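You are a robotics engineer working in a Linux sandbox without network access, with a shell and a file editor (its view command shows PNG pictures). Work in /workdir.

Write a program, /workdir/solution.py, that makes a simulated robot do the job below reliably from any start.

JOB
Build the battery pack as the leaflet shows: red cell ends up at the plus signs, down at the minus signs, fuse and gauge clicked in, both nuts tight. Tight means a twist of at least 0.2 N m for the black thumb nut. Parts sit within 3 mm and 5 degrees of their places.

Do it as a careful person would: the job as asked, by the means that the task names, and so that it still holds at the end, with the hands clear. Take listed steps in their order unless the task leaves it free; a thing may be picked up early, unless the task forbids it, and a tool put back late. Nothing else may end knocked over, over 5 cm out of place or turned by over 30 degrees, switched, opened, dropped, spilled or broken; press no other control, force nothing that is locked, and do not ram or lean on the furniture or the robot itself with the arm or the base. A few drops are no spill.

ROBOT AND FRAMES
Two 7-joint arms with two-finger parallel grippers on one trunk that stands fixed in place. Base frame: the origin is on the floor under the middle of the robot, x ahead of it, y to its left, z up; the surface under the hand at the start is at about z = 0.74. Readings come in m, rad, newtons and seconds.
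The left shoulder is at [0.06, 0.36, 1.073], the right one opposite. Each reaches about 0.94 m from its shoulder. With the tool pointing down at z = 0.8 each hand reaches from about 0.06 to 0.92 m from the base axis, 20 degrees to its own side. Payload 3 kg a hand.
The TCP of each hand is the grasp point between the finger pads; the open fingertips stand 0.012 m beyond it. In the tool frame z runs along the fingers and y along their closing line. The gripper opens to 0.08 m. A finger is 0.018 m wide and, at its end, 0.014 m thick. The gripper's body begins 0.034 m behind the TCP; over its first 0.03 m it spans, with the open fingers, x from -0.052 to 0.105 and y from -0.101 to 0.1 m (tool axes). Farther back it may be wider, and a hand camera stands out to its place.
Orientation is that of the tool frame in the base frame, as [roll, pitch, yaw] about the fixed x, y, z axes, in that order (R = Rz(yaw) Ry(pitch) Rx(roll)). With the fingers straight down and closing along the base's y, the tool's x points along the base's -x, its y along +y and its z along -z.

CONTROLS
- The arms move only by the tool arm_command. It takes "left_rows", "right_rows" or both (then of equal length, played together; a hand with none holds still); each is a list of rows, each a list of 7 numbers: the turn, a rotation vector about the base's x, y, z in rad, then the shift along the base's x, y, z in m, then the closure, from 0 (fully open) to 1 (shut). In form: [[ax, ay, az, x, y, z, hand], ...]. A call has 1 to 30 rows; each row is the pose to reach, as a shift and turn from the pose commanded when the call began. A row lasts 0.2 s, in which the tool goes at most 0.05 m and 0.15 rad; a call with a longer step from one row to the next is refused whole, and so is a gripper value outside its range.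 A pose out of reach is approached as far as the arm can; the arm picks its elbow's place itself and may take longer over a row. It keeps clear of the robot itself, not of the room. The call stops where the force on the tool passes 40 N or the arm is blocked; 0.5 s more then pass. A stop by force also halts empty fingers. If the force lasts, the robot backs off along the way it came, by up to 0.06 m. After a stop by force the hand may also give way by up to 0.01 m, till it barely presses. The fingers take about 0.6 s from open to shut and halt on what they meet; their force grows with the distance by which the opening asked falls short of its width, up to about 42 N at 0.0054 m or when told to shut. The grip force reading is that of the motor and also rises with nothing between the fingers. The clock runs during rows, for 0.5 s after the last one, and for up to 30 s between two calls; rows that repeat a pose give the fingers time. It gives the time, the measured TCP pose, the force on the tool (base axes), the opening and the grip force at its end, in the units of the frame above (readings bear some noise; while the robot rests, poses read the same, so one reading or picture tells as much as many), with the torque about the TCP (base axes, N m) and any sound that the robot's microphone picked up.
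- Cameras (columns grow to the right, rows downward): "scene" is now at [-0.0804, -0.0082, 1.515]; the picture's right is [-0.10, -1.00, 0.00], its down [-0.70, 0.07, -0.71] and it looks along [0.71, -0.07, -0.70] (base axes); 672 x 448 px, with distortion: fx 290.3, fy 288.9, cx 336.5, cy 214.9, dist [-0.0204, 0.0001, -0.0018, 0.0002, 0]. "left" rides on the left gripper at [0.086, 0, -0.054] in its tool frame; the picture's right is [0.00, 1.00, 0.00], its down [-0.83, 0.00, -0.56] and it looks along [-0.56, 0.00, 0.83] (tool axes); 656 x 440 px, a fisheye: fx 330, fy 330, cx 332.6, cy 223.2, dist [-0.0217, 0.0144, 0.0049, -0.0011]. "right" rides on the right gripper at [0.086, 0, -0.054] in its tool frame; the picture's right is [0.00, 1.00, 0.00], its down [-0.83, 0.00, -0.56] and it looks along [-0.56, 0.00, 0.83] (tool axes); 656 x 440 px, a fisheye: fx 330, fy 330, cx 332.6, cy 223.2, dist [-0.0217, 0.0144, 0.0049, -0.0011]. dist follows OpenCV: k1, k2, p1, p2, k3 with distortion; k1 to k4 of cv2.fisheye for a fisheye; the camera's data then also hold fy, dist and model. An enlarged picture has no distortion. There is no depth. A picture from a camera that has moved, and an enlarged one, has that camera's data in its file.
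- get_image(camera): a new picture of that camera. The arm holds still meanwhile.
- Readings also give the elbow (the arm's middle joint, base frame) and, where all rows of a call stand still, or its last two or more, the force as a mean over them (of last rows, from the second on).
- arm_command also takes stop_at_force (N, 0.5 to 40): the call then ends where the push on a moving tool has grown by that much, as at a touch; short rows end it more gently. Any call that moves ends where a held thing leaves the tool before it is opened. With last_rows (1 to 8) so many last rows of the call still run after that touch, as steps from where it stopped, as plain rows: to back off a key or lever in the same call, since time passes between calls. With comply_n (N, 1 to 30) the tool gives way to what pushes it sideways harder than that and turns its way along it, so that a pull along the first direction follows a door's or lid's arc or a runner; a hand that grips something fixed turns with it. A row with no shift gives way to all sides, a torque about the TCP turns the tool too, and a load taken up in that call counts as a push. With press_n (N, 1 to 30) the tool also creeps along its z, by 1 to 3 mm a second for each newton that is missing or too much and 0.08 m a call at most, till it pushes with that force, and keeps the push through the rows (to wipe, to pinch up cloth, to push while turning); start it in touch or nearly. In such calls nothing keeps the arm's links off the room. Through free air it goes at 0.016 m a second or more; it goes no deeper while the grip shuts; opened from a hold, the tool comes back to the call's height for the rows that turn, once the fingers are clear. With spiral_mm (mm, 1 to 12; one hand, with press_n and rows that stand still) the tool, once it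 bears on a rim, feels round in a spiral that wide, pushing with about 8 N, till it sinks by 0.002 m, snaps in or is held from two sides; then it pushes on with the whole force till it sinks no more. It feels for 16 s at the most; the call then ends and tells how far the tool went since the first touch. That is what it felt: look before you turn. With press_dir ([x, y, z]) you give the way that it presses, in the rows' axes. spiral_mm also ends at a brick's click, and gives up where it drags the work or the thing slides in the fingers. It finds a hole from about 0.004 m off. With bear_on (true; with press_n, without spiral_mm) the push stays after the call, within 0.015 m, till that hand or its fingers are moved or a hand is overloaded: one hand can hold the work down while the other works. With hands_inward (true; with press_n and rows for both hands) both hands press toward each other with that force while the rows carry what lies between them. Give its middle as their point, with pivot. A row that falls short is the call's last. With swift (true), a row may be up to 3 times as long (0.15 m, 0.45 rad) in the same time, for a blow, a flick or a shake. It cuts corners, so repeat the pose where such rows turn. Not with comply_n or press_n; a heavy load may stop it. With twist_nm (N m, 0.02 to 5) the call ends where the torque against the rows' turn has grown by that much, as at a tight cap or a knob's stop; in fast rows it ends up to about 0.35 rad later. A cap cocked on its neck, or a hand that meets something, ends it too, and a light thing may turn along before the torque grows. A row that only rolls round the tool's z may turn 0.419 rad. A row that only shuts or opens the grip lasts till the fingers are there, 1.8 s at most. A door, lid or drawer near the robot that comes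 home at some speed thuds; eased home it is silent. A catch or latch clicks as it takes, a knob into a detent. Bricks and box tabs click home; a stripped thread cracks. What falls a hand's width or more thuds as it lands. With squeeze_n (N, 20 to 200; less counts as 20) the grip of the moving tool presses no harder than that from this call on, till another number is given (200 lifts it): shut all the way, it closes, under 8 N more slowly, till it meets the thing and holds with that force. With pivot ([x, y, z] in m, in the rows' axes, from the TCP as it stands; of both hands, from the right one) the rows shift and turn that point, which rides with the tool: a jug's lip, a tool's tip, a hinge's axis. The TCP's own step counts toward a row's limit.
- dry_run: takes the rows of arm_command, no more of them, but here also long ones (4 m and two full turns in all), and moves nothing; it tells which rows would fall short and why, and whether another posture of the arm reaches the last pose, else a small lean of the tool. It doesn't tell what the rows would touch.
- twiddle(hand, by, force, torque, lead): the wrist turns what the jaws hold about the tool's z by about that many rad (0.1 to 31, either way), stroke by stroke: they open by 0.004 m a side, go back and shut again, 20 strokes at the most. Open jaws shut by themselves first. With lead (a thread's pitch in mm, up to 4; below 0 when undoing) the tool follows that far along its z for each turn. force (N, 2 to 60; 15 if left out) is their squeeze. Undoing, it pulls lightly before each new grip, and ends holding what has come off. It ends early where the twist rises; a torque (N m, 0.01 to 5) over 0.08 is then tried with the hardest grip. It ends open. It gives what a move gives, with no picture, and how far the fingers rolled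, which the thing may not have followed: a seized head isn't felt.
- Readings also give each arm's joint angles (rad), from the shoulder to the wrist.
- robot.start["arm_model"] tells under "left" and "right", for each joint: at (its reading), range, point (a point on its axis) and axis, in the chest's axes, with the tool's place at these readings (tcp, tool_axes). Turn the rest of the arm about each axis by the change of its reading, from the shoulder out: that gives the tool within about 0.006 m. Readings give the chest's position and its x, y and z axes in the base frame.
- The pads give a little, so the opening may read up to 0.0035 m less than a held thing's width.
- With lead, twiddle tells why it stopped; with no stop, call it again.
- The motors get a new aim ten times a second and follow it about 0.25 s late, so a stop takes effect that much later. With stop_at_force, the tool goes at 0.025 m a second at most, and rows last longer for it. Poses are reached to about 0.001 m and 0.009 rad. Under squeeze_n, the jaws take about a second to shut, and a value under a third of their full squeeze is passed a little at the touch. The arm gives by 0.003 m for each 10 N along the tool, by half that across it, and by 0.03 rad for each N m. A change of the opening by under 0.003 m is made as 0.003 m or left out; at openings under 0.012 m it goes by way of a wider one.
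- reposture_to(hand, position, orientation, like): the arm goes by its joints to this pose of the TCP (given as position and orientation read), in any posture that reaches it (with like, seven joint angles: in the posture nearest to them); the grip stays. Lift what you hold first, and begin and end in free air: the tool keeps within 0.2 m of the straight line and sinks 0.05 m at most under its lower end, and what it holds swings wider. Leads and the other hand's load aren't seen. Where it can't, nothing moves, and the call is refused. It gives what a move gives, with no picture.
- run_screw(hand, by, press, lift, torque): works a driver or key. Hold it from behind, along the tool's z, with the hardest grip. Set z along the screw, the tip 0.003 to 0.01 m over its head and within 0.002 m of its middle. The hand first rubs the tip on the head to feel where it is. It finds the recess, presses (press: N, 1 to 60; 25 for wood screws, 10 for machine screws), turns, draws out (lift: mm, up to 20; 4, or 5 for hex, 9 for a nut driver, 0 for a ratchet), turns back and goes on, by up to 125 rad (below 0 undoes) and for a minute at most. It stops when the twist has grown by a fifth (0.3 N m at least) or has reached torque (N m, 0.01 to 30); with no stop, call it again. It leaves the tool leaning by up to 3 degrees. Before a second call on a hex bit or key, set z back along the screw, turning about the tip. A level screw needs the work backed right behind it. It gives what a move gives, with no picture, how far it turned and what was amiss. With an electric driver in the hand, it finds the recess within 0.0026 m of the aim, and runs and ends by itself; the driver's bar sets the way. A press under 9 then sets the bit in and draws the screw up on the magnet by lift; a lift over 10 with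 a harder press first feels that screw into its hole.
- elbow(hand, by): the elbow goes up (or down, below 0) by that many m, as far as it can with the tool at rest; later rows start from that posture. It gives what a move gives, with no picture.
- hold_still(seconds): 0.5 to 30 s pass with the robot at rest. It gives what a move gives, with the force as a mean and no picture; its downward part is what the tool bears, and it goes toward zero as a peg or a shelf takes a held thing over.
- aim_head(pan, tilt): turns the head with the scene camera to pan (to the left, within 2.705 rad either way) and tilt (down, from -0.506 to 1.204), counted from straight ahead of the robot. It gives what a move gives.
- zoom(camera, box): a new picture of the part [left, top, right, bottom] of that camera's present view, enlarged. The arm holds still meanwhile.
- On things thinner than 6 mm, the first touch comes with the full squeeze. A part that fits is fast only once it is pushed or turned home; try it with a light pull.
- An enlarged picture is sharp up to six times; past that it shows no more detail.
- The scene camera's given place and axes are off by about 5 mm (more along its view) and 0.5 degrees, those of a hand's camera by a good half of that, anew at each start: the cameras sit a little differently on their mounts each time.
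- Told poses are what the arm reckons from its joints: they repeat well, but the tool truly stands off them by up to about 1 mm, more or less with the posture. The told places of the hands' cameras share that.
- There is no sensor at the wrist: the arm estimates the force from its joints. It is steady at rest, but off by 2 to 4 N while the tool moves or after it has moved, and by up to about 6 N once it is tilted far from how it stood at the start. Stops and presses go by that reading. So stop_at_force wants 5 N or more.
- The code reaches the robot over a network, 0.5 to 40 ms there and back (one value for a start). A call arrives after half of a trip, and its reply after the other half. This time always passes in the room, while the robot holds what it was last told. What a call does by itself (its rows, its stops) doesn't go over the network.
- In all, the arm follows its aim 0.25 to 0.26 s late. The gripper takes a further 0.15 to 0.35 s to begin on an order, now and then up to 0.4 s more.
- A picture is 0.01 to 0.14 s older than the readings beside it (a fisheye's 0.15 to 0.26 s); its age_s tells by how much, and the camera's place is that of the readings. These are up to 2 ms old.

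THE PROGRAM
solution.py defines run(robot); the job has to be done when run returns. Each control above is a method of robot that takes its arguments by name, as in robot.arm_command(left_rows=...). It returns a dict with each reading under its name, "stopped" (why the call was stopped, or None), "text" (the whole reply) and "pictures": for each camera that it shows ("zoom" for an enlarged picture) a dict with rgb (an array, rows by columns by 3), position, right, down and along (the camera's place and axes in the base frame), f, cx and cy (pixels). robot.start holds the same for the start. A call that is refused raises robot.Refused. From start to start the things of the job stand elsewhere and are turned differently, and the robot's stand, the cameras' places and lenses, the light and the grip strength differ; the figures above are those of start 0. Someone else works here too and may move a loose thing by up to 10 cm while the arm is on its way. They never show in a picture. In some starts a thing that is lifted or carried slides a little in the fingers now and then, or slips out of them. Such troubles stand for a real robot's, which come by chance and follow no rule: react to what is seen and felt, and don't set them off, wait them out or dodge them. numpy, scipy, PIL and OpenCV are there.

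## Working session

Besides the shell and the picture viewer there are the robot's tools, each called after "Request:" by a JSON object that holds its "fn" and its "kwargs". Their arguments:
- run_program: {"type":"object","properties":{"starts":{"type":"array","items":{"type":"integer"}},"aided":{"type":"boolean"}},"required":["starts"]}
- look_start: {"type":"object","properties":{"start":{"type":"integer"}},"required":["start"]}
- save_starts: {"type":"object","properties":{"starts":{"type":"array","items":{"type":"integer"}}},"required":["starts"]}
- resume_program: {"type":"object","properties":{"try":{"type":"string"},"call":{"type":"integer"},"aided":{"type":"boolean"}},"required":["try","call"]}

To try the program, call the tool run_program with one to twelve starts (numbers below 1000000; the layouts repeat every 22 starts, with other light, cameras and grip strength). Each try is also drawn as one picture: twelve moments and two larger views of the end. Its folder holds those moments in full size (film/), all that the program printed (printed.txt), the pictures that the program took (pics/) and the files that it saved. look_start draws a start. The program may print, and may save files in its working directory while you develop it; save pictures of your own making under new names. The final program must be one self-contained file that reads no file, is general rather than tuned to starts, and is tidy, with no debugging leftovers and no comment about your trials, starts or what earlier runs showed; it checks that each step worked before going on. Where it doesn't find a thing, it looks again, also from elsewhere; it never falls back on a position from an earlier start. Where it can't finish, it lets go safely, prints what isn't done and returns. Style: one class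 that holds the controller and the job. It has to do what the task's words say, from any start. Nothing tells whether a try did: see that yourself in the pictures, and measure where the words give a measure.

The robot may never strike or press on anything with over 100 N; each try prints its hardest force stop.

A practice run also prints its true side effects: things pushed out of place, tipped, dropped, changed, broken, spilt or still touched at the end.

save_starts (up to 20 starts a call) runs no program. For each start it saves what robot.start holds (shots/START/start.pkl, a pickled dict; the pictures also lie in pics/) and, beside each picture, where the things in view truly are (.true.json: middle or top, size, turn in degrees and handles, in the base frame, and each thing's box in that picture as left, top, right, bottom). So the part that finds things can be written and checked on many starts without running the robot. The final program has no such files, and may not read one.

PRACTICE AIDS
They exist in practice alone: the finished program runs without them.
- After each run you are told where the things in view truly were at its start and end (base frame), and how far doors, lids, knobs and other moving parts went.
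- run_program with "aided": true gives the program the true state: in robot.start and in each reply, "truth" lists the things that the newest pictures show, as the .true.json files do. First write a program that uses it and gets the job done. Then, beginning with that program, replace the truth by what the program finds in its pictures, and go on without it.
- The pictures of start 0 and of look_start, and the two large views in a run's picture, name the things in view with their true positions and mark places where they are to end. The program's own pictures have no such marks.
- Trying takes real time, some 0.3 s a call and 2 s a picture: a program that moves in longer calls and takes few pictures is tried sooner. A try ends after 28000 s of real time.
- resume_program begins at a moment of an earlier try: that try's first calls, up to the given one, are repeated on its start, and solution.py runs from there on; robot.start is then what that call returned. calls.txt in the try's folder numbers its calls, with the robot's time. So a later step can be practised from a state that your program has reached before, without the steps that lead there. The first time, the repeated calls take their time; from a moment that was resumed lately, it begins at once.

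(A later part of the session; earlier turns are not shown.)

```bash
cd /workdir; cat src/c_robot.py
```

```text
class PackBuilder:
    """Finds the kit with the hand cameras, plans grips round what stands in the way, and builds the pack."""

    SIDES = {"left": 1, "right": -1}
    OTHER = {"left": "right", "right": "left"}
    CORNER, CELLS = np.array([0.2, -0.95]), (1050, 1700)    # the relief's corner, and its cells of 1 mm

    def __init__(self, robot):
        self.robot, self.now = robot, robot.start
        self.models = make_models()
        self.kinds = make_kinds(self.models)
        self.finger = shape([(solid, ANY, None) for solid in FINGER])
        self.palm = shape([(solid, ANY, None) for solid in PALM[:1]], spacing=50)
        self.finger_skin = skin([solid * MM for solid in FINGER], 4.5 * MM)
        self.palm_skin = np.vstack([skin([solid * MM for solid in PALM[:4]], 10 * MM),
                                    skin([solid * MM for solid in PALM[4:]], 25 * MM)])
        for kind, facts in self.kinds.items():
            self.prepare(kind, facts)
        self.offset = {hand: np.zeros(3) for hand in self.SIDES}
        self.aim = {hand: self.tool(hand) for hand in self.SIDES}
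        self.closure = dict.fromkeys(self.SIDES, 0.0)
        self.lens = {hand: robot.start["pictures"][hand] for hand in self.SIDES}
        self.mount = {hand: inverse(self.tool(hand)) @ self.told_pose(self.lens[hand]) for hand in self.SIDES}
        self.skew = {hand: pose() for hand in self.SIDES}
        self.arrivals = dict.fromkeys(self.SIDES, 1)
        self.held = dict.fromkeys(self.SIDES)
        self.holder, self.scenery, self.parts, self.mat_colour = None, [], [], {}

    def sift(self, kind, grips, firm=0):
        """Keeps the grips in which the hand clears the part itself; all but the first few are weak ones."""
        frames, widths, costs = map(np.array, zip(*grips))
        points = carry(frames, self.palm_skin[self.palm_skin[:, 2] > -0.06])
        clear = (widths < 0.08 - PLAY) & np.all([(points @ planes[:, :3].T + planes[:, 3]).max(2).min(1) > 3 * MM
                                                 for planes in self.models[kind]["planes"][:2]], 0)
        return dict(frames=frames[clear], widths=widths[clear], costs=costs[clear], weak=np.flatnonzero(clear) >= firm)

    def prepare(self, kind, facts):
        """Notes a part's grips and measures."""
        model = self.models[kind]
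        facts["grips"] = self.sift(kind, facts["firm"] + facts.get("weak", []), len(facts["firm"]))
        facts.update({name: self.sift(kind, facts[name]) for name in ("rough", "touch") if name in facts})
        facts["spins"] = spun(np.arange(facts["turns"]) * 360 / facts["turns"])
        facts["skin"] = skin([corners[::1 + len(corners) // 24] for corners in model["corners"]], 10 * MM)
        facts["middle"] = (model["extent"].min(0) + model["extent"].max(0)) / 2
        facts["radius"] = np.linalg.norm(model["extent"] - facts["middle"], axis=1).max()

    # ------------------------------------------------------------ the robot

    def call(self, control, **arguments):
        reply = getattr(self.robot, control)(**arguments)
        if "left_position" in reply:
            self.now = reply
        return reply

    def tool(self, hand):
        axes = Rotation.from_euler("xyz", self.now[hand + "_orientation"]).as_matrix()
        return pose(self.now[hand + "_position"] + self.offset[hand], axes)

    def opening(self, hand):
        return self.now[hand + "_width"]

    def force(self, hand):
        return np.array(self.now[hand + "_ft_force"])

    def shoulder(self, hand):
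        return np.array([0.06, 0.36 * self.SIDES[hand], 1.073])

    def rows(self, hand, poses):
        start = self.aim[hand]
        return [[*map(float, turn_of(goal[:3, :3] @ start[:3, :3].T)), *map(float, goal[:3, 3] - start[:3, 3]),
                 self.closure[hand]] for goal in poses]

    def play(self, hand, poses, **options):
        """Takes the tool through these poses, one a row; returns why it was stopped, or None."""
        poses = list(poses)
        while poses:
            poses = self.straight(self.aim[hand], poses[0], 0.048)[:-1] + poses
            turned = np.linalg.norm(turn_of(np.array(poses[:30])[:, :3, :3] @ self.aim[hand][:3, :3].T), axis=1)
            count = max(1, np.argmax(np.append(turned > 2.8, True)))
            reply = self.call("arm_command", **{hand + "_rows": self.rows(hand, poses[:count])}, **options)
            self.aim[hand], poses = poses[count - 1], poses[count:]
            miss = inverse(self.aim[hand]) @ self.tool(hand)
            give = (3 + np.linalg.norm(self.force(hand))) * MM
            if reply["stopped"] or "press_n" in options or np.linalg.norm(miss[:3, 3]) > give \
                    or np.linalg.norm(turn_of(miss)) > 0.04:
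                self.aim[hand], self.arrivals[hand] = self.tool(hand), 0 if "press_n" in options else 2
            if reply["stopped"] and self.held[hand] and "left the tool" in reply["stopped"]:
                raise RuntimeError(f"the {self.held[hand][0]['kind']} slipped out of the fingers")
            if reply["stopped"]:
                return reply["stopped"]
        return None

    def settle(self, hand):
        """In free air the readings scatter about the commanded pose, so their mean tells where that is."""
        self.arrivals[hand] += 1
        miss = inverse(self.aim[hand]) @ self.tool(hand)
        share = 1 / self.arrivals[hand]
        self.aim[hand] = self.aim[hand] @ pose(share * miss[:3, 3], turn(share * turn_of(miss)))

    def straight(self, start, goal, step=0.04):
        """The poses of a straight move."""
        shift, angle = goal[:3, 3] - start[:3, 3], turn_of(goal[:3, :3] @ start[:3, :3].T)
        count = int(max(np.linalg.norm(shift) / step, np.linalg.norm(angle) / 0.135)) + 1
        shares = np.arange(1, count + 1)[:, None] / count
        return list(pose(start[:3, 3] + shares * shift, turn(shares * angle) @ start[:3, :3]))

    def glide(self, hand, goal, step=0.04, rest=0, **options):
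        return self.play(hand, self.straight(self.aim[hand], goal, step) + [goal] * rest, **options)

    def set_jaws(self, hand, opening):
        self.closure[hand] = float(np.clip(1 - opening / 0.08, 0, 1))
        self.play(hand, [self.aim[hand]])

    @staticmethod
    def told_pose(picture):
        left, _, right = np.linalg.svd(np.array([picture["right"], picture["down"], picture["along"]]).T)
        return pose(picture["position"], left @ right)

    def eye(self, hand, tools):
        return tools @ self.mount[hand] @ self.skew[hand]

    def snap(self, hand, point, radius):
        """An undistorted picture of what lies within radius of point."""
        lens, local = self.lens[hand], carry(inverse(self.eye(hand, self.tool(hand))), point)
        size = np.array(lens["rgb"].shape[1::-1], float)
        centre = [lens["cx"], lens["cy"]] + lens["f"] * unit(local[:2]) * np.arccos(unit(local)[2])
        half = np.clip(lens["f"] * np.arctan(radius / np.linalg.norm(local)), 45, size[1] / 2 - 1)
        centre = np.clip(centre, half, size - half)
        picture = self.call("zoom", camera=hand, box=[*map(float, centre - half), *map(float, centre + half)])
        return self.view_of(hand, picture["pictures"]["zoom"])

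    def view_of(self, hand, picture):
        told, tool = shifted(self.told_pose(picture), self.offset[hand]), self.tool(hand)
        fingers = [(self.finger, tool @ side @ pose(Y * self.opening(hand) / 2)) for side in spun([0, 180])]
        return dict(hand=hand, told=told, pose=told @ self.skew[hand], tool=tool, f=picture["f"],
                    centre=np.array([picture["cx"], picture["cy"]]), screens=fingers + [(self.palm, tool)],
                    log=np.log(picture["rgb"].astype(np.float32) + 12))

    # ------------------------------------------------------------ reach and clearance

    def posture(self, hand, tools):
        """The arm at each of these tool poses with its elbow up: the places of the balls that stand for its wrist,
        how far it is from full stretch, and the wrist's bend (a sine), roll and twist (in degrees)."""
        along = tools[:, :3, 2]
        flange = tools[:, :3, 3] - 0.207 * along - self.shoulder(hand)
        offset = 0 * along
        for _ in range(4):
            wrist = flange - 0.088 * offset
            span, outward = np.linalg.norm(wrist, axis=1), unit(wrist * [1, 1, 0])
            pitch = (np.arccos(np.clip((span ** 2 + 0.0476) / (0.7856 * span), -1, 1))
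                     - np.arcsin(wrist[:, 2] / span) + 0.2116)
            forearm = outward * np.cos(pitch)[:, None] - np.outer(np.sin(pitch), Z)
            normal, hinge = np.cross(Z, outward), np.cross(forearm, along)
            bend = (hinge * normal).sum(1)
            hinge = unit(hinge * np.sign(bend)[:, None] + 0.15 * normal)
            offset = unit(np.cross(along, hinge))
        wrist = flange - 0.088 * offset
        inward = self.SIDES[hand] * np.cross(along, offset)
        balls = (self.shoulder(hand) + wrist)[:, None] + BALLS @ np.stack([inward, forearm], 1)
        roll = np.arccos(np.clip((hinge * normal).sum(1), -1, 1))
        twist = np.arctan2(-(offset * tools[:, :3, 1]).sum(1), -(offset * tools[:, :3, 0]).sum(1))
        twist = abs(wrapped(twist + self.SIDES[hand] * 45 * DEG))
        return balls, 0.7194 - np.linalg.norm(wrist, axis=1), bend, roll / DEG, twist / DEG

    def headroom(self, relief, balls):
        """How high the wrist stands over the things below it."""
        return (balls[..., 2] - self.height(relief["ball"], balls)).min(-1)

    def strain(self, hand, tools, relief, margin=6 * MM, most_roll=70):
        """How ill the arm takes each of these tool poses; infinite if it can't, or if the wrist would touch things."""
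        balls, spare, bend, roll, twist = self.posture(hand, tools)
        room = self.headroom(relief, balls)
        cost = (np.maximum(0, (22 * MM - spare) / (16 * MM)) ** 2 + np.minimum(0, (bend + 0.25) / 0.15) ** 2
                + (roll / 85) ** 2 + (roll / 65) ** 8 + 0.3 * (twist / 150) ** 4 + (twist / 152) ** 20
                + np.maximum(0, (30 * MM - room) / (15 * MM)) ** 2)
        able = (spare > margin) & (room > margin) & (bend > -0.48) & (roll < most_roll) & (twist < 152)
        return np.where(able, cost, np.inf)

    def raise_relief(self, heights, model, place):
        """Raises the heights to the top of a model."""
        for corners in model["corners"]:
            corners = carry(place, corners)
            planes = np.unique(ConvexHull(corners).equations.round(5), axis=0)
            planes[:, 3] -= 0.5 * MM * np.linalg.norm(planes[:, :2], axis=1)
            low = np.clip((corners[:, :2].min(0) - self.CORNER) / MM - 1, 0, self.CELLS).astype(int)
            high = np.clip((corners[:, :2].max(0) - self.CORNER) / MM + 3, 0, self.CELLS).astype(int)
            x, y = (self.CORNER[k] + MM * np.arange(low[k], high[k]) for k in (0, 1))
            top, bottom = np.full((len(x), len(y)), np.inf), np.full((len(x), len(y)), -np.inf)
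            for a, b, c, d in planes:
                level = -(a * x[:, None] + b * y + d) / (c if abs(c) > 1e-6 else 1e-6)
                top, bottom = (top, np.maximum(bottom, level)) if c < -1e-6 else (np.minimum(top, level), bottom)
            patch = heights[low[0]:high[0], low[1]:high[1]]
            patch[:] = np.maximum(patch, np.where(top >= bottom, np.minimum(top, corners[:, 2].max()), 0))

    def relief(self, without=(), extra=()):
        """Maps of the height of all that stands on the table, widened by nothing, 1, 5 and 14 mm,
        and of the least height for the middle of one of the wrist's balls."""
        heights = self.ground.copy()
        for model, place in [self.item(part) for part in self.parts
                             if not any(part is other for other in without)] + list(extra):
            self.raise_relief(heights, model, place)
        maps = {reach: widened(heights, reach) for reach in (0, 1, 5, 14)}
        coarse = maps[14][2::5, 2::5]
        maps["ball"] = np.maximum(widened(coarse, 5) + BALL, widened(coarse, 9) + 0.7 * BALL).repeat(5, 0).repeat(5, 1)
        return maps

    def height(self, heights, points):
        index = np.clip((points[..., :2] - self.CORNER) / MM + 0.5, 0, np.subtract(self.CELLS, 1)).astype(int)
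        return heights[index[..., 0], index[..., 1]]

    def gap(self, heights, frames, points):
        """For each frame, the least height of these points in it over a map."""
        world = carry(frames, points)
        return (world[..., 2] - self.height(heights, world)).min(-1)

    def finger_points(self, openings):
        one = self.finger_skin + np.multiply.outer(openings, Y / 2)[..., None, :]
        return np.concatenate([one, one * [1, -1, 1]], -2)

    def crowding(self, relief, tools, openings):
        """How near the hand comes to things at each of these poses; infinite if it touches them."""
        cost = np.zeros(len(tools))
        for chunk in np.array_split(np.arange(len(tools)), len(tools) // 500 + 1):
            for palm, reach, least, price in ((False, 1, 0.2, np.inf), (True, 5, 2, np.inf), (False, 5, 0, 0.7),
                                              (True, 14, 6, 0.5)):
                chunk = chunk[np.isfinite(cost[chunk])]
                points = self.palm_skin if palm else self.finger_points(openings[chunk])
                cost[chunk[self.gap(relief[reach], tools[chunk], points) < least * MM]] += price
        return cost

    # ------------------------------------------------------------ moving through the room

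    def route(self, hand, goal, relief, opening, start=None):
        """Poses that lead up from the start, over all that is in the way and down to the goal; None if none do."""
        start = self.aim[hand] if start is None else start
        points = np.vstack([self.finger_points(opening), self.palm_skin])
        if self.held[hand]:
            part, grip = self.held[hand]
            points = np.vstack([points, carry(inverse(grip), self.kinds[part["kind"]]["skin"])])
        swings, yaws = zip(*map(swing_and_yaw, (start, goal)))
        middles = [np.arctan2(*(end[:3, 3] - self.shoulder(hand))[1::-1]) - self.SIDES[hand] * 45 * DEG
                   for end in (start, goal)]
        yaws = [middle + wrapped(yaw - middle) for yaw, middle in zip(yaws, middles)]
        share = np.linspace(0, 1, 61)
        bump = np.minimum(1, 4 * np.minimum(share, 1 - share))
        near = np.linalg.norm(goal[:2, 3] - start[:2, 3]) < 0.05 and abs(yaws[1] - yaws[0]) < 0.5
        for most_roll, (pull, righting) in product((70, 90), (
                (0, 0), (0.04, 0), (0.09, 0), (0, 0.7), (0.09, 0.7), (0.16, 0), (0.16, 0.7), (0.25, 0.7))):
            places = start[:3, 3] + np.outer(share, goal[:3, 3] - start[:3, 3])
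            places += (pull * bump)[:, None] * unit((self.shoulder(hand) - places) * [1, 0.5, 0])
            swing = (swings[0] + np.outer(share, swings[1] - swings[0])) * (1 - righting * bump)[:, None]
            path = pose(places, attitude(swing, yaws[0] + share * (yaws[1] - yaws[0])))
            lift = np.maximum(10 * MM - self.gap(relief[14], path, points),
                              35 * MM - self.headroom(relief, self.posture(hand, path)[0]))
            if not near:
                lift = np.maximum(lift, MAT_TOP + 0.075 - carry(path, points)[..., 2].min(1))
            path[:, 2, 3] = self.envelope(share, places[:, 2] + np.maximum(lift, 0))
            if path[:, 2, 3].max() < max(start[2, 3], goal[2, 3], 0.97) + 0.03 \
                    and np.isfinite(self.strain(hand, path[2:-2], relief, 2 * MM, most_roll)).all():
                steps = np.maximum(np.linalg.norm(np.diff(path[:, :3, 3], axis=0), axis=1) / 0.042, np.linalg.norm(
                    turn_of(path[1:, :3, :3] @ path[:-1, :3, :3].transpose(0, 2, 1)), axis=1) / 0.13)
                length = np.append(0, np.cumsum(steps + 1e-6))
                marks = np.interp(np.linspace(0, length[-1], int(length[-1]) + 2)[1:], length, np.arange(61))
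                index = np.minimum(marks.astype(int), 59)
                over = [nudged(path[k], (mark - k) * np.append(path[k + 1, :3, 3] - path[k, :3, 3], turn_of(
                    path[k + 1, :3, :3] @ path[k, :3, :3].T))) for k, mark in zip(index, marks)]
                up = self.straight(start, path[0]) + [path[0]] if path[0, 2, 3] > start[2, 3] + MM else []
                down = [path[-1]] + self.straight(path[-1], goal) if path[-1, 2, 3] > goal[2, 3] + MM else []
                return up + over + down
        return None

    @staticmethod
    def envelope(share, heights):
        """The lowest arch that lies over all the heights."""
        hull = ConvexHull(np.stack([np.append(share, [0, 1]), np.append(heights, [0, 0])], 1))
        index = np.sort(hull.vertices[hull.vertices < len(share)])
        return np.interp(share, share[index], heights[index])

    def home(self, hand):
        limit = -1 if self.holder is None else round(self.holder[1, 3] - WALL + 0.15, 1)
        return pose((0.42, max(limit, 0.42 * self.SIDES[hand]), 1.03), DOWN)

    def swivel(self, hand):
        """How far the elbow has swung from its highest place, round the line from shoulder to wrist."""
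        tool, upper = self.tool(hand), self.now[hand + "_elbow"] - self.shoulder(hand)
        line = unit(tool[:3, 3] - 0.207 * tool[:3, 2] - self.shoulder(hand))
        level = unit(np.cross(Z, line))
        return abs(np.arctan2(upper @ level, upper @ np.cross(line, level)))

    def wound(self, hand):
        """How far the upper arm has rolled; left to grow, this turns the shoulder over and the elbow out."""
        return abs(self.now[hand + "_joint angles"][2])

    def retire(self, hand):
        """Takes a hand out of the way, and unwinds its arm there."""
        if np.linalg.norm(self.aim[hand] - self.home(hand)) > 0.05:
            self.travel(hand, self.home(hand))
        if self.wound(hand) > 0.7:
            self.call("reposture_to", hand=hand, position=list(self.now[hand + "_position"]),
                      orientation=list(self.now[hand + "_orientation"]), like=[0, -0.5, 0, 2.7, 0, 1, 0])
            self.aim[hand], self.arrivals[hand] = self.tool(hand), 1

    def follow(self, hand, poses):
        """Goes along a route in short stretches, and raises the elbow whenever it begins to stray sideways."""
        poses = poses + poses[-1:] * 2
        for stretch in np.array_split(poses, max(1, len(poses) // 4)):
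            stop = self.play(hand, stretch)
            if stop:
                self.rise(hand, 0.04)
                raise RuntimeError(f"the {hand} hand was stopped on its way: {stop}")
            if self.wound(hand) > 0.45 or self.swivel(hand) > 28 * DEG:
                self.call("elbow", hand=hand, by=0.1)
                self.aim[hand], self.arrivals[hand] = self.tool(hand), 1
        if np.any(self.aim[hand] != poses[-1]):
            self.glide(hand, poses[-1], rest=2)

    def travel(self, hand, goal, opening=None):
        """Moves a hand, and what it holds, to a pose in free air; the other hand gets out of the way first."""
        if np.linalg.norm(goal - self.home(hand)) > 1e-6:
            self.retire(self.OTHER[hand])
            if self.wound(hand) > 1.15:
                self.retire(hand)
        relief = self.relief([self.held[hand][0]] if self.held[hand] else [])
        widest = max(self.opening(hand), opening or 0)
        poses = self.route(hand, goal, relief, widest)
        if poses is None:
            legs = [self.route(hand, self.home(hand), relief, widest),
                    self.route(hand, goal, relief, widest, self.home(hand))]
            if None in legs:
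                raise RuntimeError(f"no way for the {hand} hand")
            poses = legs[0] + legs[1]
        if opening is not None:
            self.closure[hand] = float(np.clip(1 - opening / 0.08, 0, 1))
        self.follow(hand, poses)
        if np.linalg.norm(self.tool(hand)[:3, 3] - goal[:3, 3]) > 12 * MM:
            raise RuntimeError(f"the {hand} hand fell short")
        self.settle(hand)

    def viewpoints(self, hand, point, distance, relief, flattest=32):
        """Tool poses from which the hand's camera looks at a point, with their costs."""
        yaw, pitch = (grid.ravel() for grid in np.meshgrid(np.arange(-180, 180, 15) * DEG,
                                                           np.arange(-24, flattest + 1, 8) * DEG))
        tools = pose(axes=turn(np.outer(yaw, Z)) @ turn(np.outer(-pitch, Y)) @ DOWN)
        eyes = self.eye(hand, tools)
        tools = shifted(tools, point - distance * unit(eyes[:, :3, 2] - 0.12 * eyes[:, :3, 1]) - eyes[:, :3, 3])
        cost = self.strain(hand, tools, relief, 10 * MM)
        points = np.vstack([self.finger_points(0.08), self.palm_skin])
        lowest = carry(tools, points)[..., 2].min(1)
        cost[(self.gap(relief[14], tools, points) < 15 * MM) | (lowest < MAT_TOP + 0.075)] = np.inf
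        turned = np.linalg.norm(turn_of(tools[:, :3, :3] @ self.aim[hand][:3, :3].T), axis=1)
        return tools, cost + 0.15 * turned

    def look_from(self, hand, point, radius, distance, sight):
        """A picture of a point, seen as nearly along sight as the arm allows; None if it can't be seen."""
        tools, cost = self.viewpoints(hand, point, distance, self.relief())
        cost += 6 * np.linalg.norm(unit(point - self.eye(hand, tools)[:, :3, 3]) - unit(np.array(sight)), axis=1)
        if not np.isfinite(cost.min()):
            return None
        self.travel(hand, tools[cost.argmin()], 0.08)
        return self.snap(hand, point, radius)
```

```bash
cd /workdir; cat src/g_handle.py src/h_plug.py
```

```text
    # ------------------------------------------------------------ taking and placing

    def lower(self, hand, goal, step=2.5 * MM, force=7):
        """Moves gently to a pose unless something is touched; returns how far above it the tool is then."""
        self.glide(hand, goal, step, stop_at_force=force)
        return self.tool(hand)[2, 3] - goal[2, 3]

    def press(self, hand, force, rows=3, **options):
        self.play(hand, [self.aim[hand]] * rows, press_n=force, press_dir=[0, 0, -1], **options)
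        self.aim[hand] = shifted(self.aim[hand], -0.3 * MM * force * Z)

    def rise(self, hand, height):
        self.glide(hand, shifted(self.aim[hand], height * Z), 0.015, rest=2)
        self.settle(hand)

    def apart(self, kind, one, other):
        """How far two places of a part are from each other, in m and degrees, its symmetry aside."""
        turned = one @ self.kinds[kind]["spins"]
        angle = np.linalg.norm(turn_of(turned[:, :3, :3] @ other[:3, :3].T), axis=1).min()
        if kind in ("cell", "nut"):
            angle = np.arccos(np.clip(one[:3, 2] @ other[:3, 2], -1, 1))
        return np.linalg.norm(self.middle(kind, one) - self.middle(kind, other)), angle / DEG

    def forget(self, part):
        """Strikes out a part that is not where it was thought to be, and looks for it."""
        self.parts = [other for other in self.parts if other is not part]
        self.seek(self.middle(part["kind"], part["place"]) * [1, 1, 0] + MAT_TOP * Z)

    def take(self, hop):
        """Looks at the part from just above and grips it; returns whether it is in the hand."""
        part, hand = hop["part"], hop["hand"]
        kind, opening = part["kind"], hop["width"] + PLAY
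        grip = inverse(part["place"]) @ hop["take"]
        height = max(0.035, 0.014 - self.gap(self.relief()[5], hop["take"], self.finger_points(opening)))
        self.travel(hand, shifted(hop["take"], height * Z), opening)
        view = self.snap(hand, self.middle(kind, part["place"]), self.kinds[kind]["radius"] + 0.012)
        place, match = self.examine(kind, part["place"], [view], part, coloured=False)
        if match < 0.7:
            looser = self.examine(kind, part["place"], [view], part, coloured=False, freely=True)
            place, match = looser if looser[1] > match + 0.15 else (place, match)
        if kind in LOPSIDED:
            reverse = self.examine(kind, place @ spun(180), [view], part, coloured=False)
            place, match = reverse if reverse[1] > match + 0.03 else (place, match)
        if match < 0.4:
            self.forget(part)
            return False
        moved, turned = self.apart(kind, place, part["place"])
        part["place"] = place
        if moved > 5 * MM or turned > 6:
            return False
        tool = place @ grip
        self.glide(hand, shifted(tool, height * Z))
        feel = 1.5 * MM * (kind == "fuse" and abs(place[2, 2]) < 0.5)
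        self.lower(hand, shifted(tool, 4 * MM * Z), 4 * MM)
        short = self.lower(hand, shifted(tool, -feel * Z), MM, 5)
        if short < 3.5 * MM + feel:
            if feel:
                self.glide(hand, shifted(self.tool(hand), 0.7 * MM * Z))
            offset = inverse(tool) @ self.tool(hand)
            self.set_jaws(hand, 0)
            least = max(2 * MM, hop["width"] * (0.4 if hop["rough"] else 1) - 4.5 * MM)
            if least < self.opening(hand) < hop["width"] + 2 * MM:
                self.held[hand] = (part, grip @ pose(offset[:3, 3] * [1, 0, 1], turn(turn_of(offset) * Y)))
                return True
            self.set_jaws(hand, opening)
        part["failed"].append(hop["take"])
        self.rise(hand, height)
        return False

    def check_grip(self, hand, view, rough):
        """Measures how the held part sits between the fingers."""
        part, grip = self.held[hand]
        model, tool = self.models[part["kind"]], view["tool"]
        others, expected = self.around(tool[:3, 3], part), tool @ inverse(grip)
        spread = (4, 2, 4, 10, 10, 15) if rough else (3, 1, 3, 1, 5, 1)
        best = (None, 0.0)
        for pitch, slide, aside in product((0, 12, -12, 25, -25), (0, -2, 2, 5, 10), (0, 2.5, -2.5)):
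            if best[1] < (0.5 if pitch else 0.7) and not (pitch and aside):
                guess = nudged(expected, spreads((aside, 0, slide, 0, pitch, 0)), tool)
                place, share = self.fit(model, guess, [view], others, spread, 3, tool)
                change = inverse(place) @ expected
                share -= 0.3 * np.linalg.norm(turn_of(change)) + 15 * np.linalg.norm(change[:3, 3]) * (not rough)
                best = max(best, (place, share), key=lambda found: found[1])
        if best[1] < 0.3 or self.opening(hand) < 2 * MM:
            raise RuntimeError(f"the {part['kind']} is not held as it should be")
        self.held[hand] = (part, inverse(best[0]) @ tool)

    def hover(self, hand, place, aside=0.0, rough=False):
        """Takes the held part to just above all that stands round a place, and checks the grip there.

        Returns a picture of both, and the height."""
        part, grip = self.held[hand]
        facts, relief = self.kinds[part["kind"]], self.relief([part])
        height = max(0.0, -self.gap(relief[14], place, facts["skin"])) + 0.009
        over = shifted(place, height * Z - aside * self.holder[:3, 1])
        self.travel(hand, over @ grip)
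        middle = (self.middle(part["kind"], over) + place[:3, 3]) / 2
        view = self.snap(hand, middle, facts["radius"] + 0.02 + height / 3)
        self.check_grip(hand, view, rough)
        return view, height

    def drift(self, hand, view, support, near):
        """The small motion that takes a support (model, place) to where the picture shows it."""
        part, grip = self.held[hand]
        others = [item for item in self.around(near, part) if item[0] is not support[0]]
        others.append((self.models[part["kind"]], view["tool"] @ inverse(grip)))
        place, share = self.fit(*support, [view], others, (1.5, 1.5, 1, 0.2, 0.2, 0.4), 3, pose(near))
        return place @ inverse(support[1]) if share > 0.35 else pose()

    def let_go(self, hand, opening):
        if self.held[hand]:
            part, grip = self.held[hand]
            part["place"], self.held[hand] = self.tool(hand) @ inverse(grip), None
        self.set_jaws(hand, opening)

    def set_down(self, hand, place, rough):
        """Lowers the held part until it touches the mat at a place."""
        view, height = self.hover(hand, place, rough=rough)
        tool = shifted(view["tool"], -height * Z) if rough else place @ self.held[hand][1]
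        self.glide(hand, shifted(tool, height * Z), 0.02, rest=1)
        self.lower(hand, shifted(tool, -4 * MM * Z), 1.5 * MM, 5)

    def rub_in(self, hand, holder):
        """Presses on the holder with shut fingertips and circles, so that it drops between its corner stops."""
        cost, tools = (values[list(self.SIDES).index(hand), 0]
                       for values in self.taking(holder, self.kinds["holder"]["touch"], self.relief()))
        if not np.isfinite(cost.min()):
            raise RuntimeError(f"the {hand} hand can't press on the holder")
        self.rise(hand, 0.045)
        self.travel(hand, shifted(tools[cost.argmin()], 0.07 * Z))
        self.set_jaws(hand, 0)
        self.glide(hand, shifted(tools[cost.argmin()], 0.01 * Z), stop_at_force=7)
        self.lower(hand, shifted(tools[cost.argmin()], -0.01 * Z), 1.5 * MM, 5)
        radii = np.interp(np.arange(30), (0, 12, 20, 29), (1, 3, 3, 0)) * MM
        self.play(hand, shifted(self.aim[hand], radii[:, None] * spun(np.arange(30) * 45)[:, :3, 0]),
                  press_n=7, press_dir=[0, 0, -1])
        self.rise(hand, 0.01)

    def park(self, hand):
        """Sets the held part down on a free spot of the mat, as it hangs in the fingers, and lets go."""
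        part, grip = self.held[hand]
        relief, hanging = self.relief([part]), inverse(self.holder) @ self.tool(hand) @ inverse(grip)
        rests = spun(np.arange(0, 360, 360 / min(12, self.kinds[part["kind"]]["turns"]))) @ pose(axes=hanging[:3, :3])
        tools = self.clearings(part["kind"], rests, relief) @ grip
        tools = np.concatenate([shifted(tools, lift * MM * Z) for lift in (3, 8, 16)])
        cost = (sum(self.strain(hand, shifted(tools, up * Z), relief) for up in (0, 0.04)) + 300 * tools[:, 2, 3]
                + self.crowding(relief, tools, np.full(len(tools), self.opening(hand) + PLAY)))
        if not np.isfinite(cost).any():
            raise RuntimeError(f"there is no room to set the {part['kind']} down")
        self.travel(hand, shifted(tools[cost.argmin()], 0.03 * Z))
        self.lower(hand, shifted(tools[cost.argmin()], -0.02 * Z), 2 * MM, 5)
        self.let_go(hand, self.opening(hand) + PLAY)

    def put(self, hand, place, support):
        """Lowers the held part to a place on or in its support (model, place), feeling for it if need be."""
        kind = self.held[hand][0]["kind"]
        for _ in range(4):
            view, height = self.hover(hand, place, 0.055 * (self.kinds[kind]["radius"] > 0.05))
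            tool = self.drift(hand, view, support, place[:3, 3]) @ place @ self.held[hand][1]
            self.glide(hand, shifted(tool, height * Z), 0.02, rest=1)
            self.settle(hand)
            for _ in range(3):
                if self.lower(hand, tool, 1.2 * MM if kind == "gauge" else 2.5 * MM) < 2 * MM:
                    return
                before = self.tool(hand)
                self.press(hand, 8, spiral_mm=3)
                if self.tool(hand)[2, 3] < tool[2, 3] + 2 * MM:
                    return
                if before[2, 3] - self.tool(hand)[2, 3] < 3 * MM:
                    break
                tool[:2, 3] = self.tool(hand)[:2, 3]
        raise RuntimeError(f"the {kind} does not go in")

    # ------------------------------------------------------------ plugging in

    def distance(self, hand, tools):
        """How near a hand comes to the other one at each of these poses."""
        other = self.OTHER[hand]
        points = np.vstack([self.finger_points(0.08), self.finger_points(0.0), self.palm_skin])[::3]
        tree = cKDTree(carry(self.tool(other), points))
        return tree.query(carry(tools, points), distance_upper_bound=0.2)[0].min(1)

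    def insight(self, model, place, view, others):
        """How firmly a view fixes a model's shifts (by mm) and turns (by degrees), as an information matrix."""
        line = self.outline(model, place, view, others)
        slopes = np.stack([((self.pixels(view, carry(nudged(place, change), line["point"])) - line["pixel"])
                            * line["normal"]).sum(1) for change in np.diag(spreads(np.ones(6)))], 1)
        return slopes.T @ (slopes * line["weight"][:, None])

    def watch(self, hand, seat):
        """Brings the free hand to where its camera adds most to the view of the hand that holds a plug."""
        other, (part, grip), view = self.OTHER[hand], self.held[hand], self.snap(hand, seat[:3, 3], 0.03)
        model, place, relief = self.models[part["kind"]], view["tool"] @ inverse(grip), self.relief([part])
        others = self.around(seat[:3, 3], part, 0.25)
        known = self.insight(model, place, view, others) + np.diag([1, 1, 1, 0.1, 0.1, 0.1])
        tips = np.array([[1, 0, 0, 0, -0.12, 0], [0, 1, 0, 0.12, 0, 0], [0, 0, 0, 0, 0, 0.12]])
        options = []
        for distance in (0.2, 0.27, 0.35):
            tools, costs = self.viewpoints(other, seat[:3, 3], distance, relief, 48)
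            tools, costs = tools[np.isfinite(costs)], costs[np.isfinite(costs)]
            for tool, cost, gap in zip(tools, costs, self.distance(other, tools)):
                if gap > 0.05:
                    eye = dict(view, pose=self.eye(other, tool), f=2000, centre=np.zeros(2))
                    eye["centre"] = 328 - self.pixels(eye, seat[:3, 3])
                    doubt = np.linalg.inv(known + self.insight(model, place, eye, others))
                    slots = self.outline(self.models["socket"], seat, eye, others + [(model, place)])
                    options.append((0.15 * cost + 0.5 * np.log(np.trace(tips @ doubt @ tips.T)) - slots["seen"], tool))
        for _, tool in sorted(options, key=lambda option: option[0])[:20]:
            poses = self.route(other, tool, relief, 0.08)
            if poses and self.distance(other, np.array(poses)).min() > 0.04:
                self.closure[other] = 0.0
                self.follow(other, poses)
                return True
        return False

    def line_up(self, hand, base, socket, hands):
        """Measures the held plug and the thing it goes into with these hands' cameras.

        Returns the tool's pose at which the plug is home."""
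        part, grip = self.held[hand]
        model, tool, about = self.models[part["kind"]], self.tool(hand), pose((base["place"] @ socket)[:3, 3])
        views = [self.snap(eye, about[:3, 3] + 6 * MM * Z, 0.028) for eye in hands]
        plug = tool @ inverse(grip)

        def scene(values):
            sights = []
            for view in views:
                error = nudged(pose(), values[12:] * (view["hand"] != hand), about)
                below = (self.models[base["kind"]], error @ nudged(base["place"], values[:6], about))
                above = (model, error @ nudged(plug, values[6:12]))
                fingers = [(screen, error @ where) for screen, where in views[0]["screens"]]
                sights += [(*below, view, [above, self.item(self.the("holder"))] + fingers), (*above, view, [below] + fingers)]
            return sights

        spread = spreads((1, 1, 1, 0.5, 0.5, 0.5, 1.5, 1.5, 1.5, 3, 3, 3, 1.5, 1.5, 1.5, 0.2, 0.2, 0.2))
        sight, best = unit(plug[:3, 3] - views[0]["pose"][:3, 3]), (0.0, np.zeros(18))
        for pitch, slide in product((0, 10, -10), (0, 3, -3, 6, -6)) if len(views) > 1 else [(0, 0)]:
            if best[0] < 0.75:
                guess = nudged(shifted(plug, slide * MM * sight), pitch * DEG * np.append(0 * Y, Y), tool)
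                start = np.pad(np.append((guess - plug)[:3, 3], turn_of(guess @ inverse(plug))), 6)
                values, share = self.adjust(scene, spread, np.array([3, 2, 1.4, 1, 0.6, 0.4, 0.4]) * MM, start)
                shares = [self.fit(model, place, [view], others, [0.05] * 6, 0.4)[1]
                          for _, place, view, others in scene(values)[1::2]]
                best = max(best, (np.mean(shares) * (share > 0.4) - 10 * np.linalg.norm(values[6:9]), values),
                           key=lambda fit: fit[0])
        self.held[hand] = (part, inverse(nudged(plug, best[1][6:12])) @ tool)
        base["place"] = nudged(base["place"], best[1][:6], about)
        return base["place"] @ socket @ self.held[hand][1]

    def feed(self, hand, home, start, firmly):
        """Steps the tool straight down toward home; firmly, until the plug snaps in. Returns whether it is in.

        The board rocks if the push strays toward its front, so the arm's sideways give is made good at each step."""
        give = 0.15 * MM * (Z + home[:3, 2] * home[2, 2]) * [1, 1, 0]
        unloaded, trim = self.force(hand)[2], (self.aim[hand] - home)[:3, 3] * [1, 1, 0]
        height, load, off, free = start, 0.0, self.tool(hand)[:3, 3] - home[:3, 3], start
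        while load < (24 if firmly else 4) and height > (-22 if firmly else -0.5) * MM:
            trim += 0.5 * (0.4 * MM * self.holder[:3, 1] * (firmly and load > 3) - off) * [1, 1, 0]
            if self.play(hand, [shifted(home, trim + height * Z - give * max(0, load - 2))] * 2) or self.now.get("heard"):
                break
            load, off = self.force(hand)[2] - unloaded, self.tool(hand)[:3, 3] - home[:3, 3]
            height -= (0.8 if load < 5 else 1.3) * MM
            free = off[2] if load < 5.5 else free
            if load > 14 and free - off[2] < 0.5 * MM:
                break
        return "snap" in str(self.now.get("heard")) if firmly else self.tool(hand)[2, 3] < home[2, 3] + 1.5 * MM

    def plug(self, hand, base, socket):
        """Puts the held plug into the board or the stand, at the place socket in that thing's frame."""
        kind, firmly = self.held[hand][0]["kind"], base["kind"] == "board"
        clear = (10 if firmly else 7) * MM
        self.hover(hand, base["place"] @ socket)
        self.glide(hand, shifted(self.line_up(hand, base, socket, [hand]), (clear + 4 * MM) * Z), 0.01, rest=2)
        hands = [hand] + [self.OTHER[hand]] * self.watch(hand, base["place"] @ socket)
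        for _ in range(4):
            for _ in range(2):
                home = self.line_up(hand, base, socket, hands)
                self.glide(hand, shifted(home, clear * Z), 5 * MM, rest=2)
                self.settle(hand)
            if self.feed(hand, home, clear - 0.8 * MM, firmly):
                return
            self.glide(hand, shifted(home, clear * Z), 2 * MM, rest=2)
        raise RuntimeError(f"the {kind} does not go into the {base['kind']}")

    # ------------------------------------------------------------ screwing on

    def screw_on(self, hand, place, opening):
        """Sets the held nut on its post and turns it about that, stroke by stroke, until it is tight."""
        arc = np.linspace(0, STROKE, 17)
        view, height = self.hover(hand, place @ spun(STROKE / 2))
        place = self.drift(hand, view, self.item(self.the("holder")), place[:3, 3]) @ place
        tools = place @ spun(STROKE / 2 - arc) @ self.held[hand][1]
        self.glide(hand, shifted(tools[0], height * Z), 0.02, rest=1)
        self.settle(hand)
        if self.lower(hand, shifted(tools[0], -4 * MM * Z), MM, 5) < 1.5 * MM:
            raise RuntimeError("the nut has missed its post")
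        tools = shifted(tools, (self.tool(hand)[2, 3] - tools[0, 2, 3] - 0.8 * MM) * Z)
        turned, tight = 0.0, 0
        for stroke in range(34):
            poses = shifted(tools, -np.outer(np.minimum((turned + arc) / 360, THREAD - 1), MM * Z))
            stop = self.play(hand, poses[1:], twist_nm=0.3 if stroke < 26 else 0.23)
            reached = np.linalg.norm(poses - self.tool(hand), axis=(1, 2)).argmin()
            turned += arc[reached]
            self.let_go(hand, opening)
            tight = tight + 1 if "torque" in str(stop) and arc[reached] < 40 and turned > 360 * (THREAD - 1) else 0
            if tight == 3:
                return
            self.play(hand, poses[reached::-1])
            self.set_jaws(hand, 0)
            if self.opening(hand) < 0.02:
                break
        self.set_jaws(hand, opening)
        raise RuntimeError("the nut does not get tight")
```

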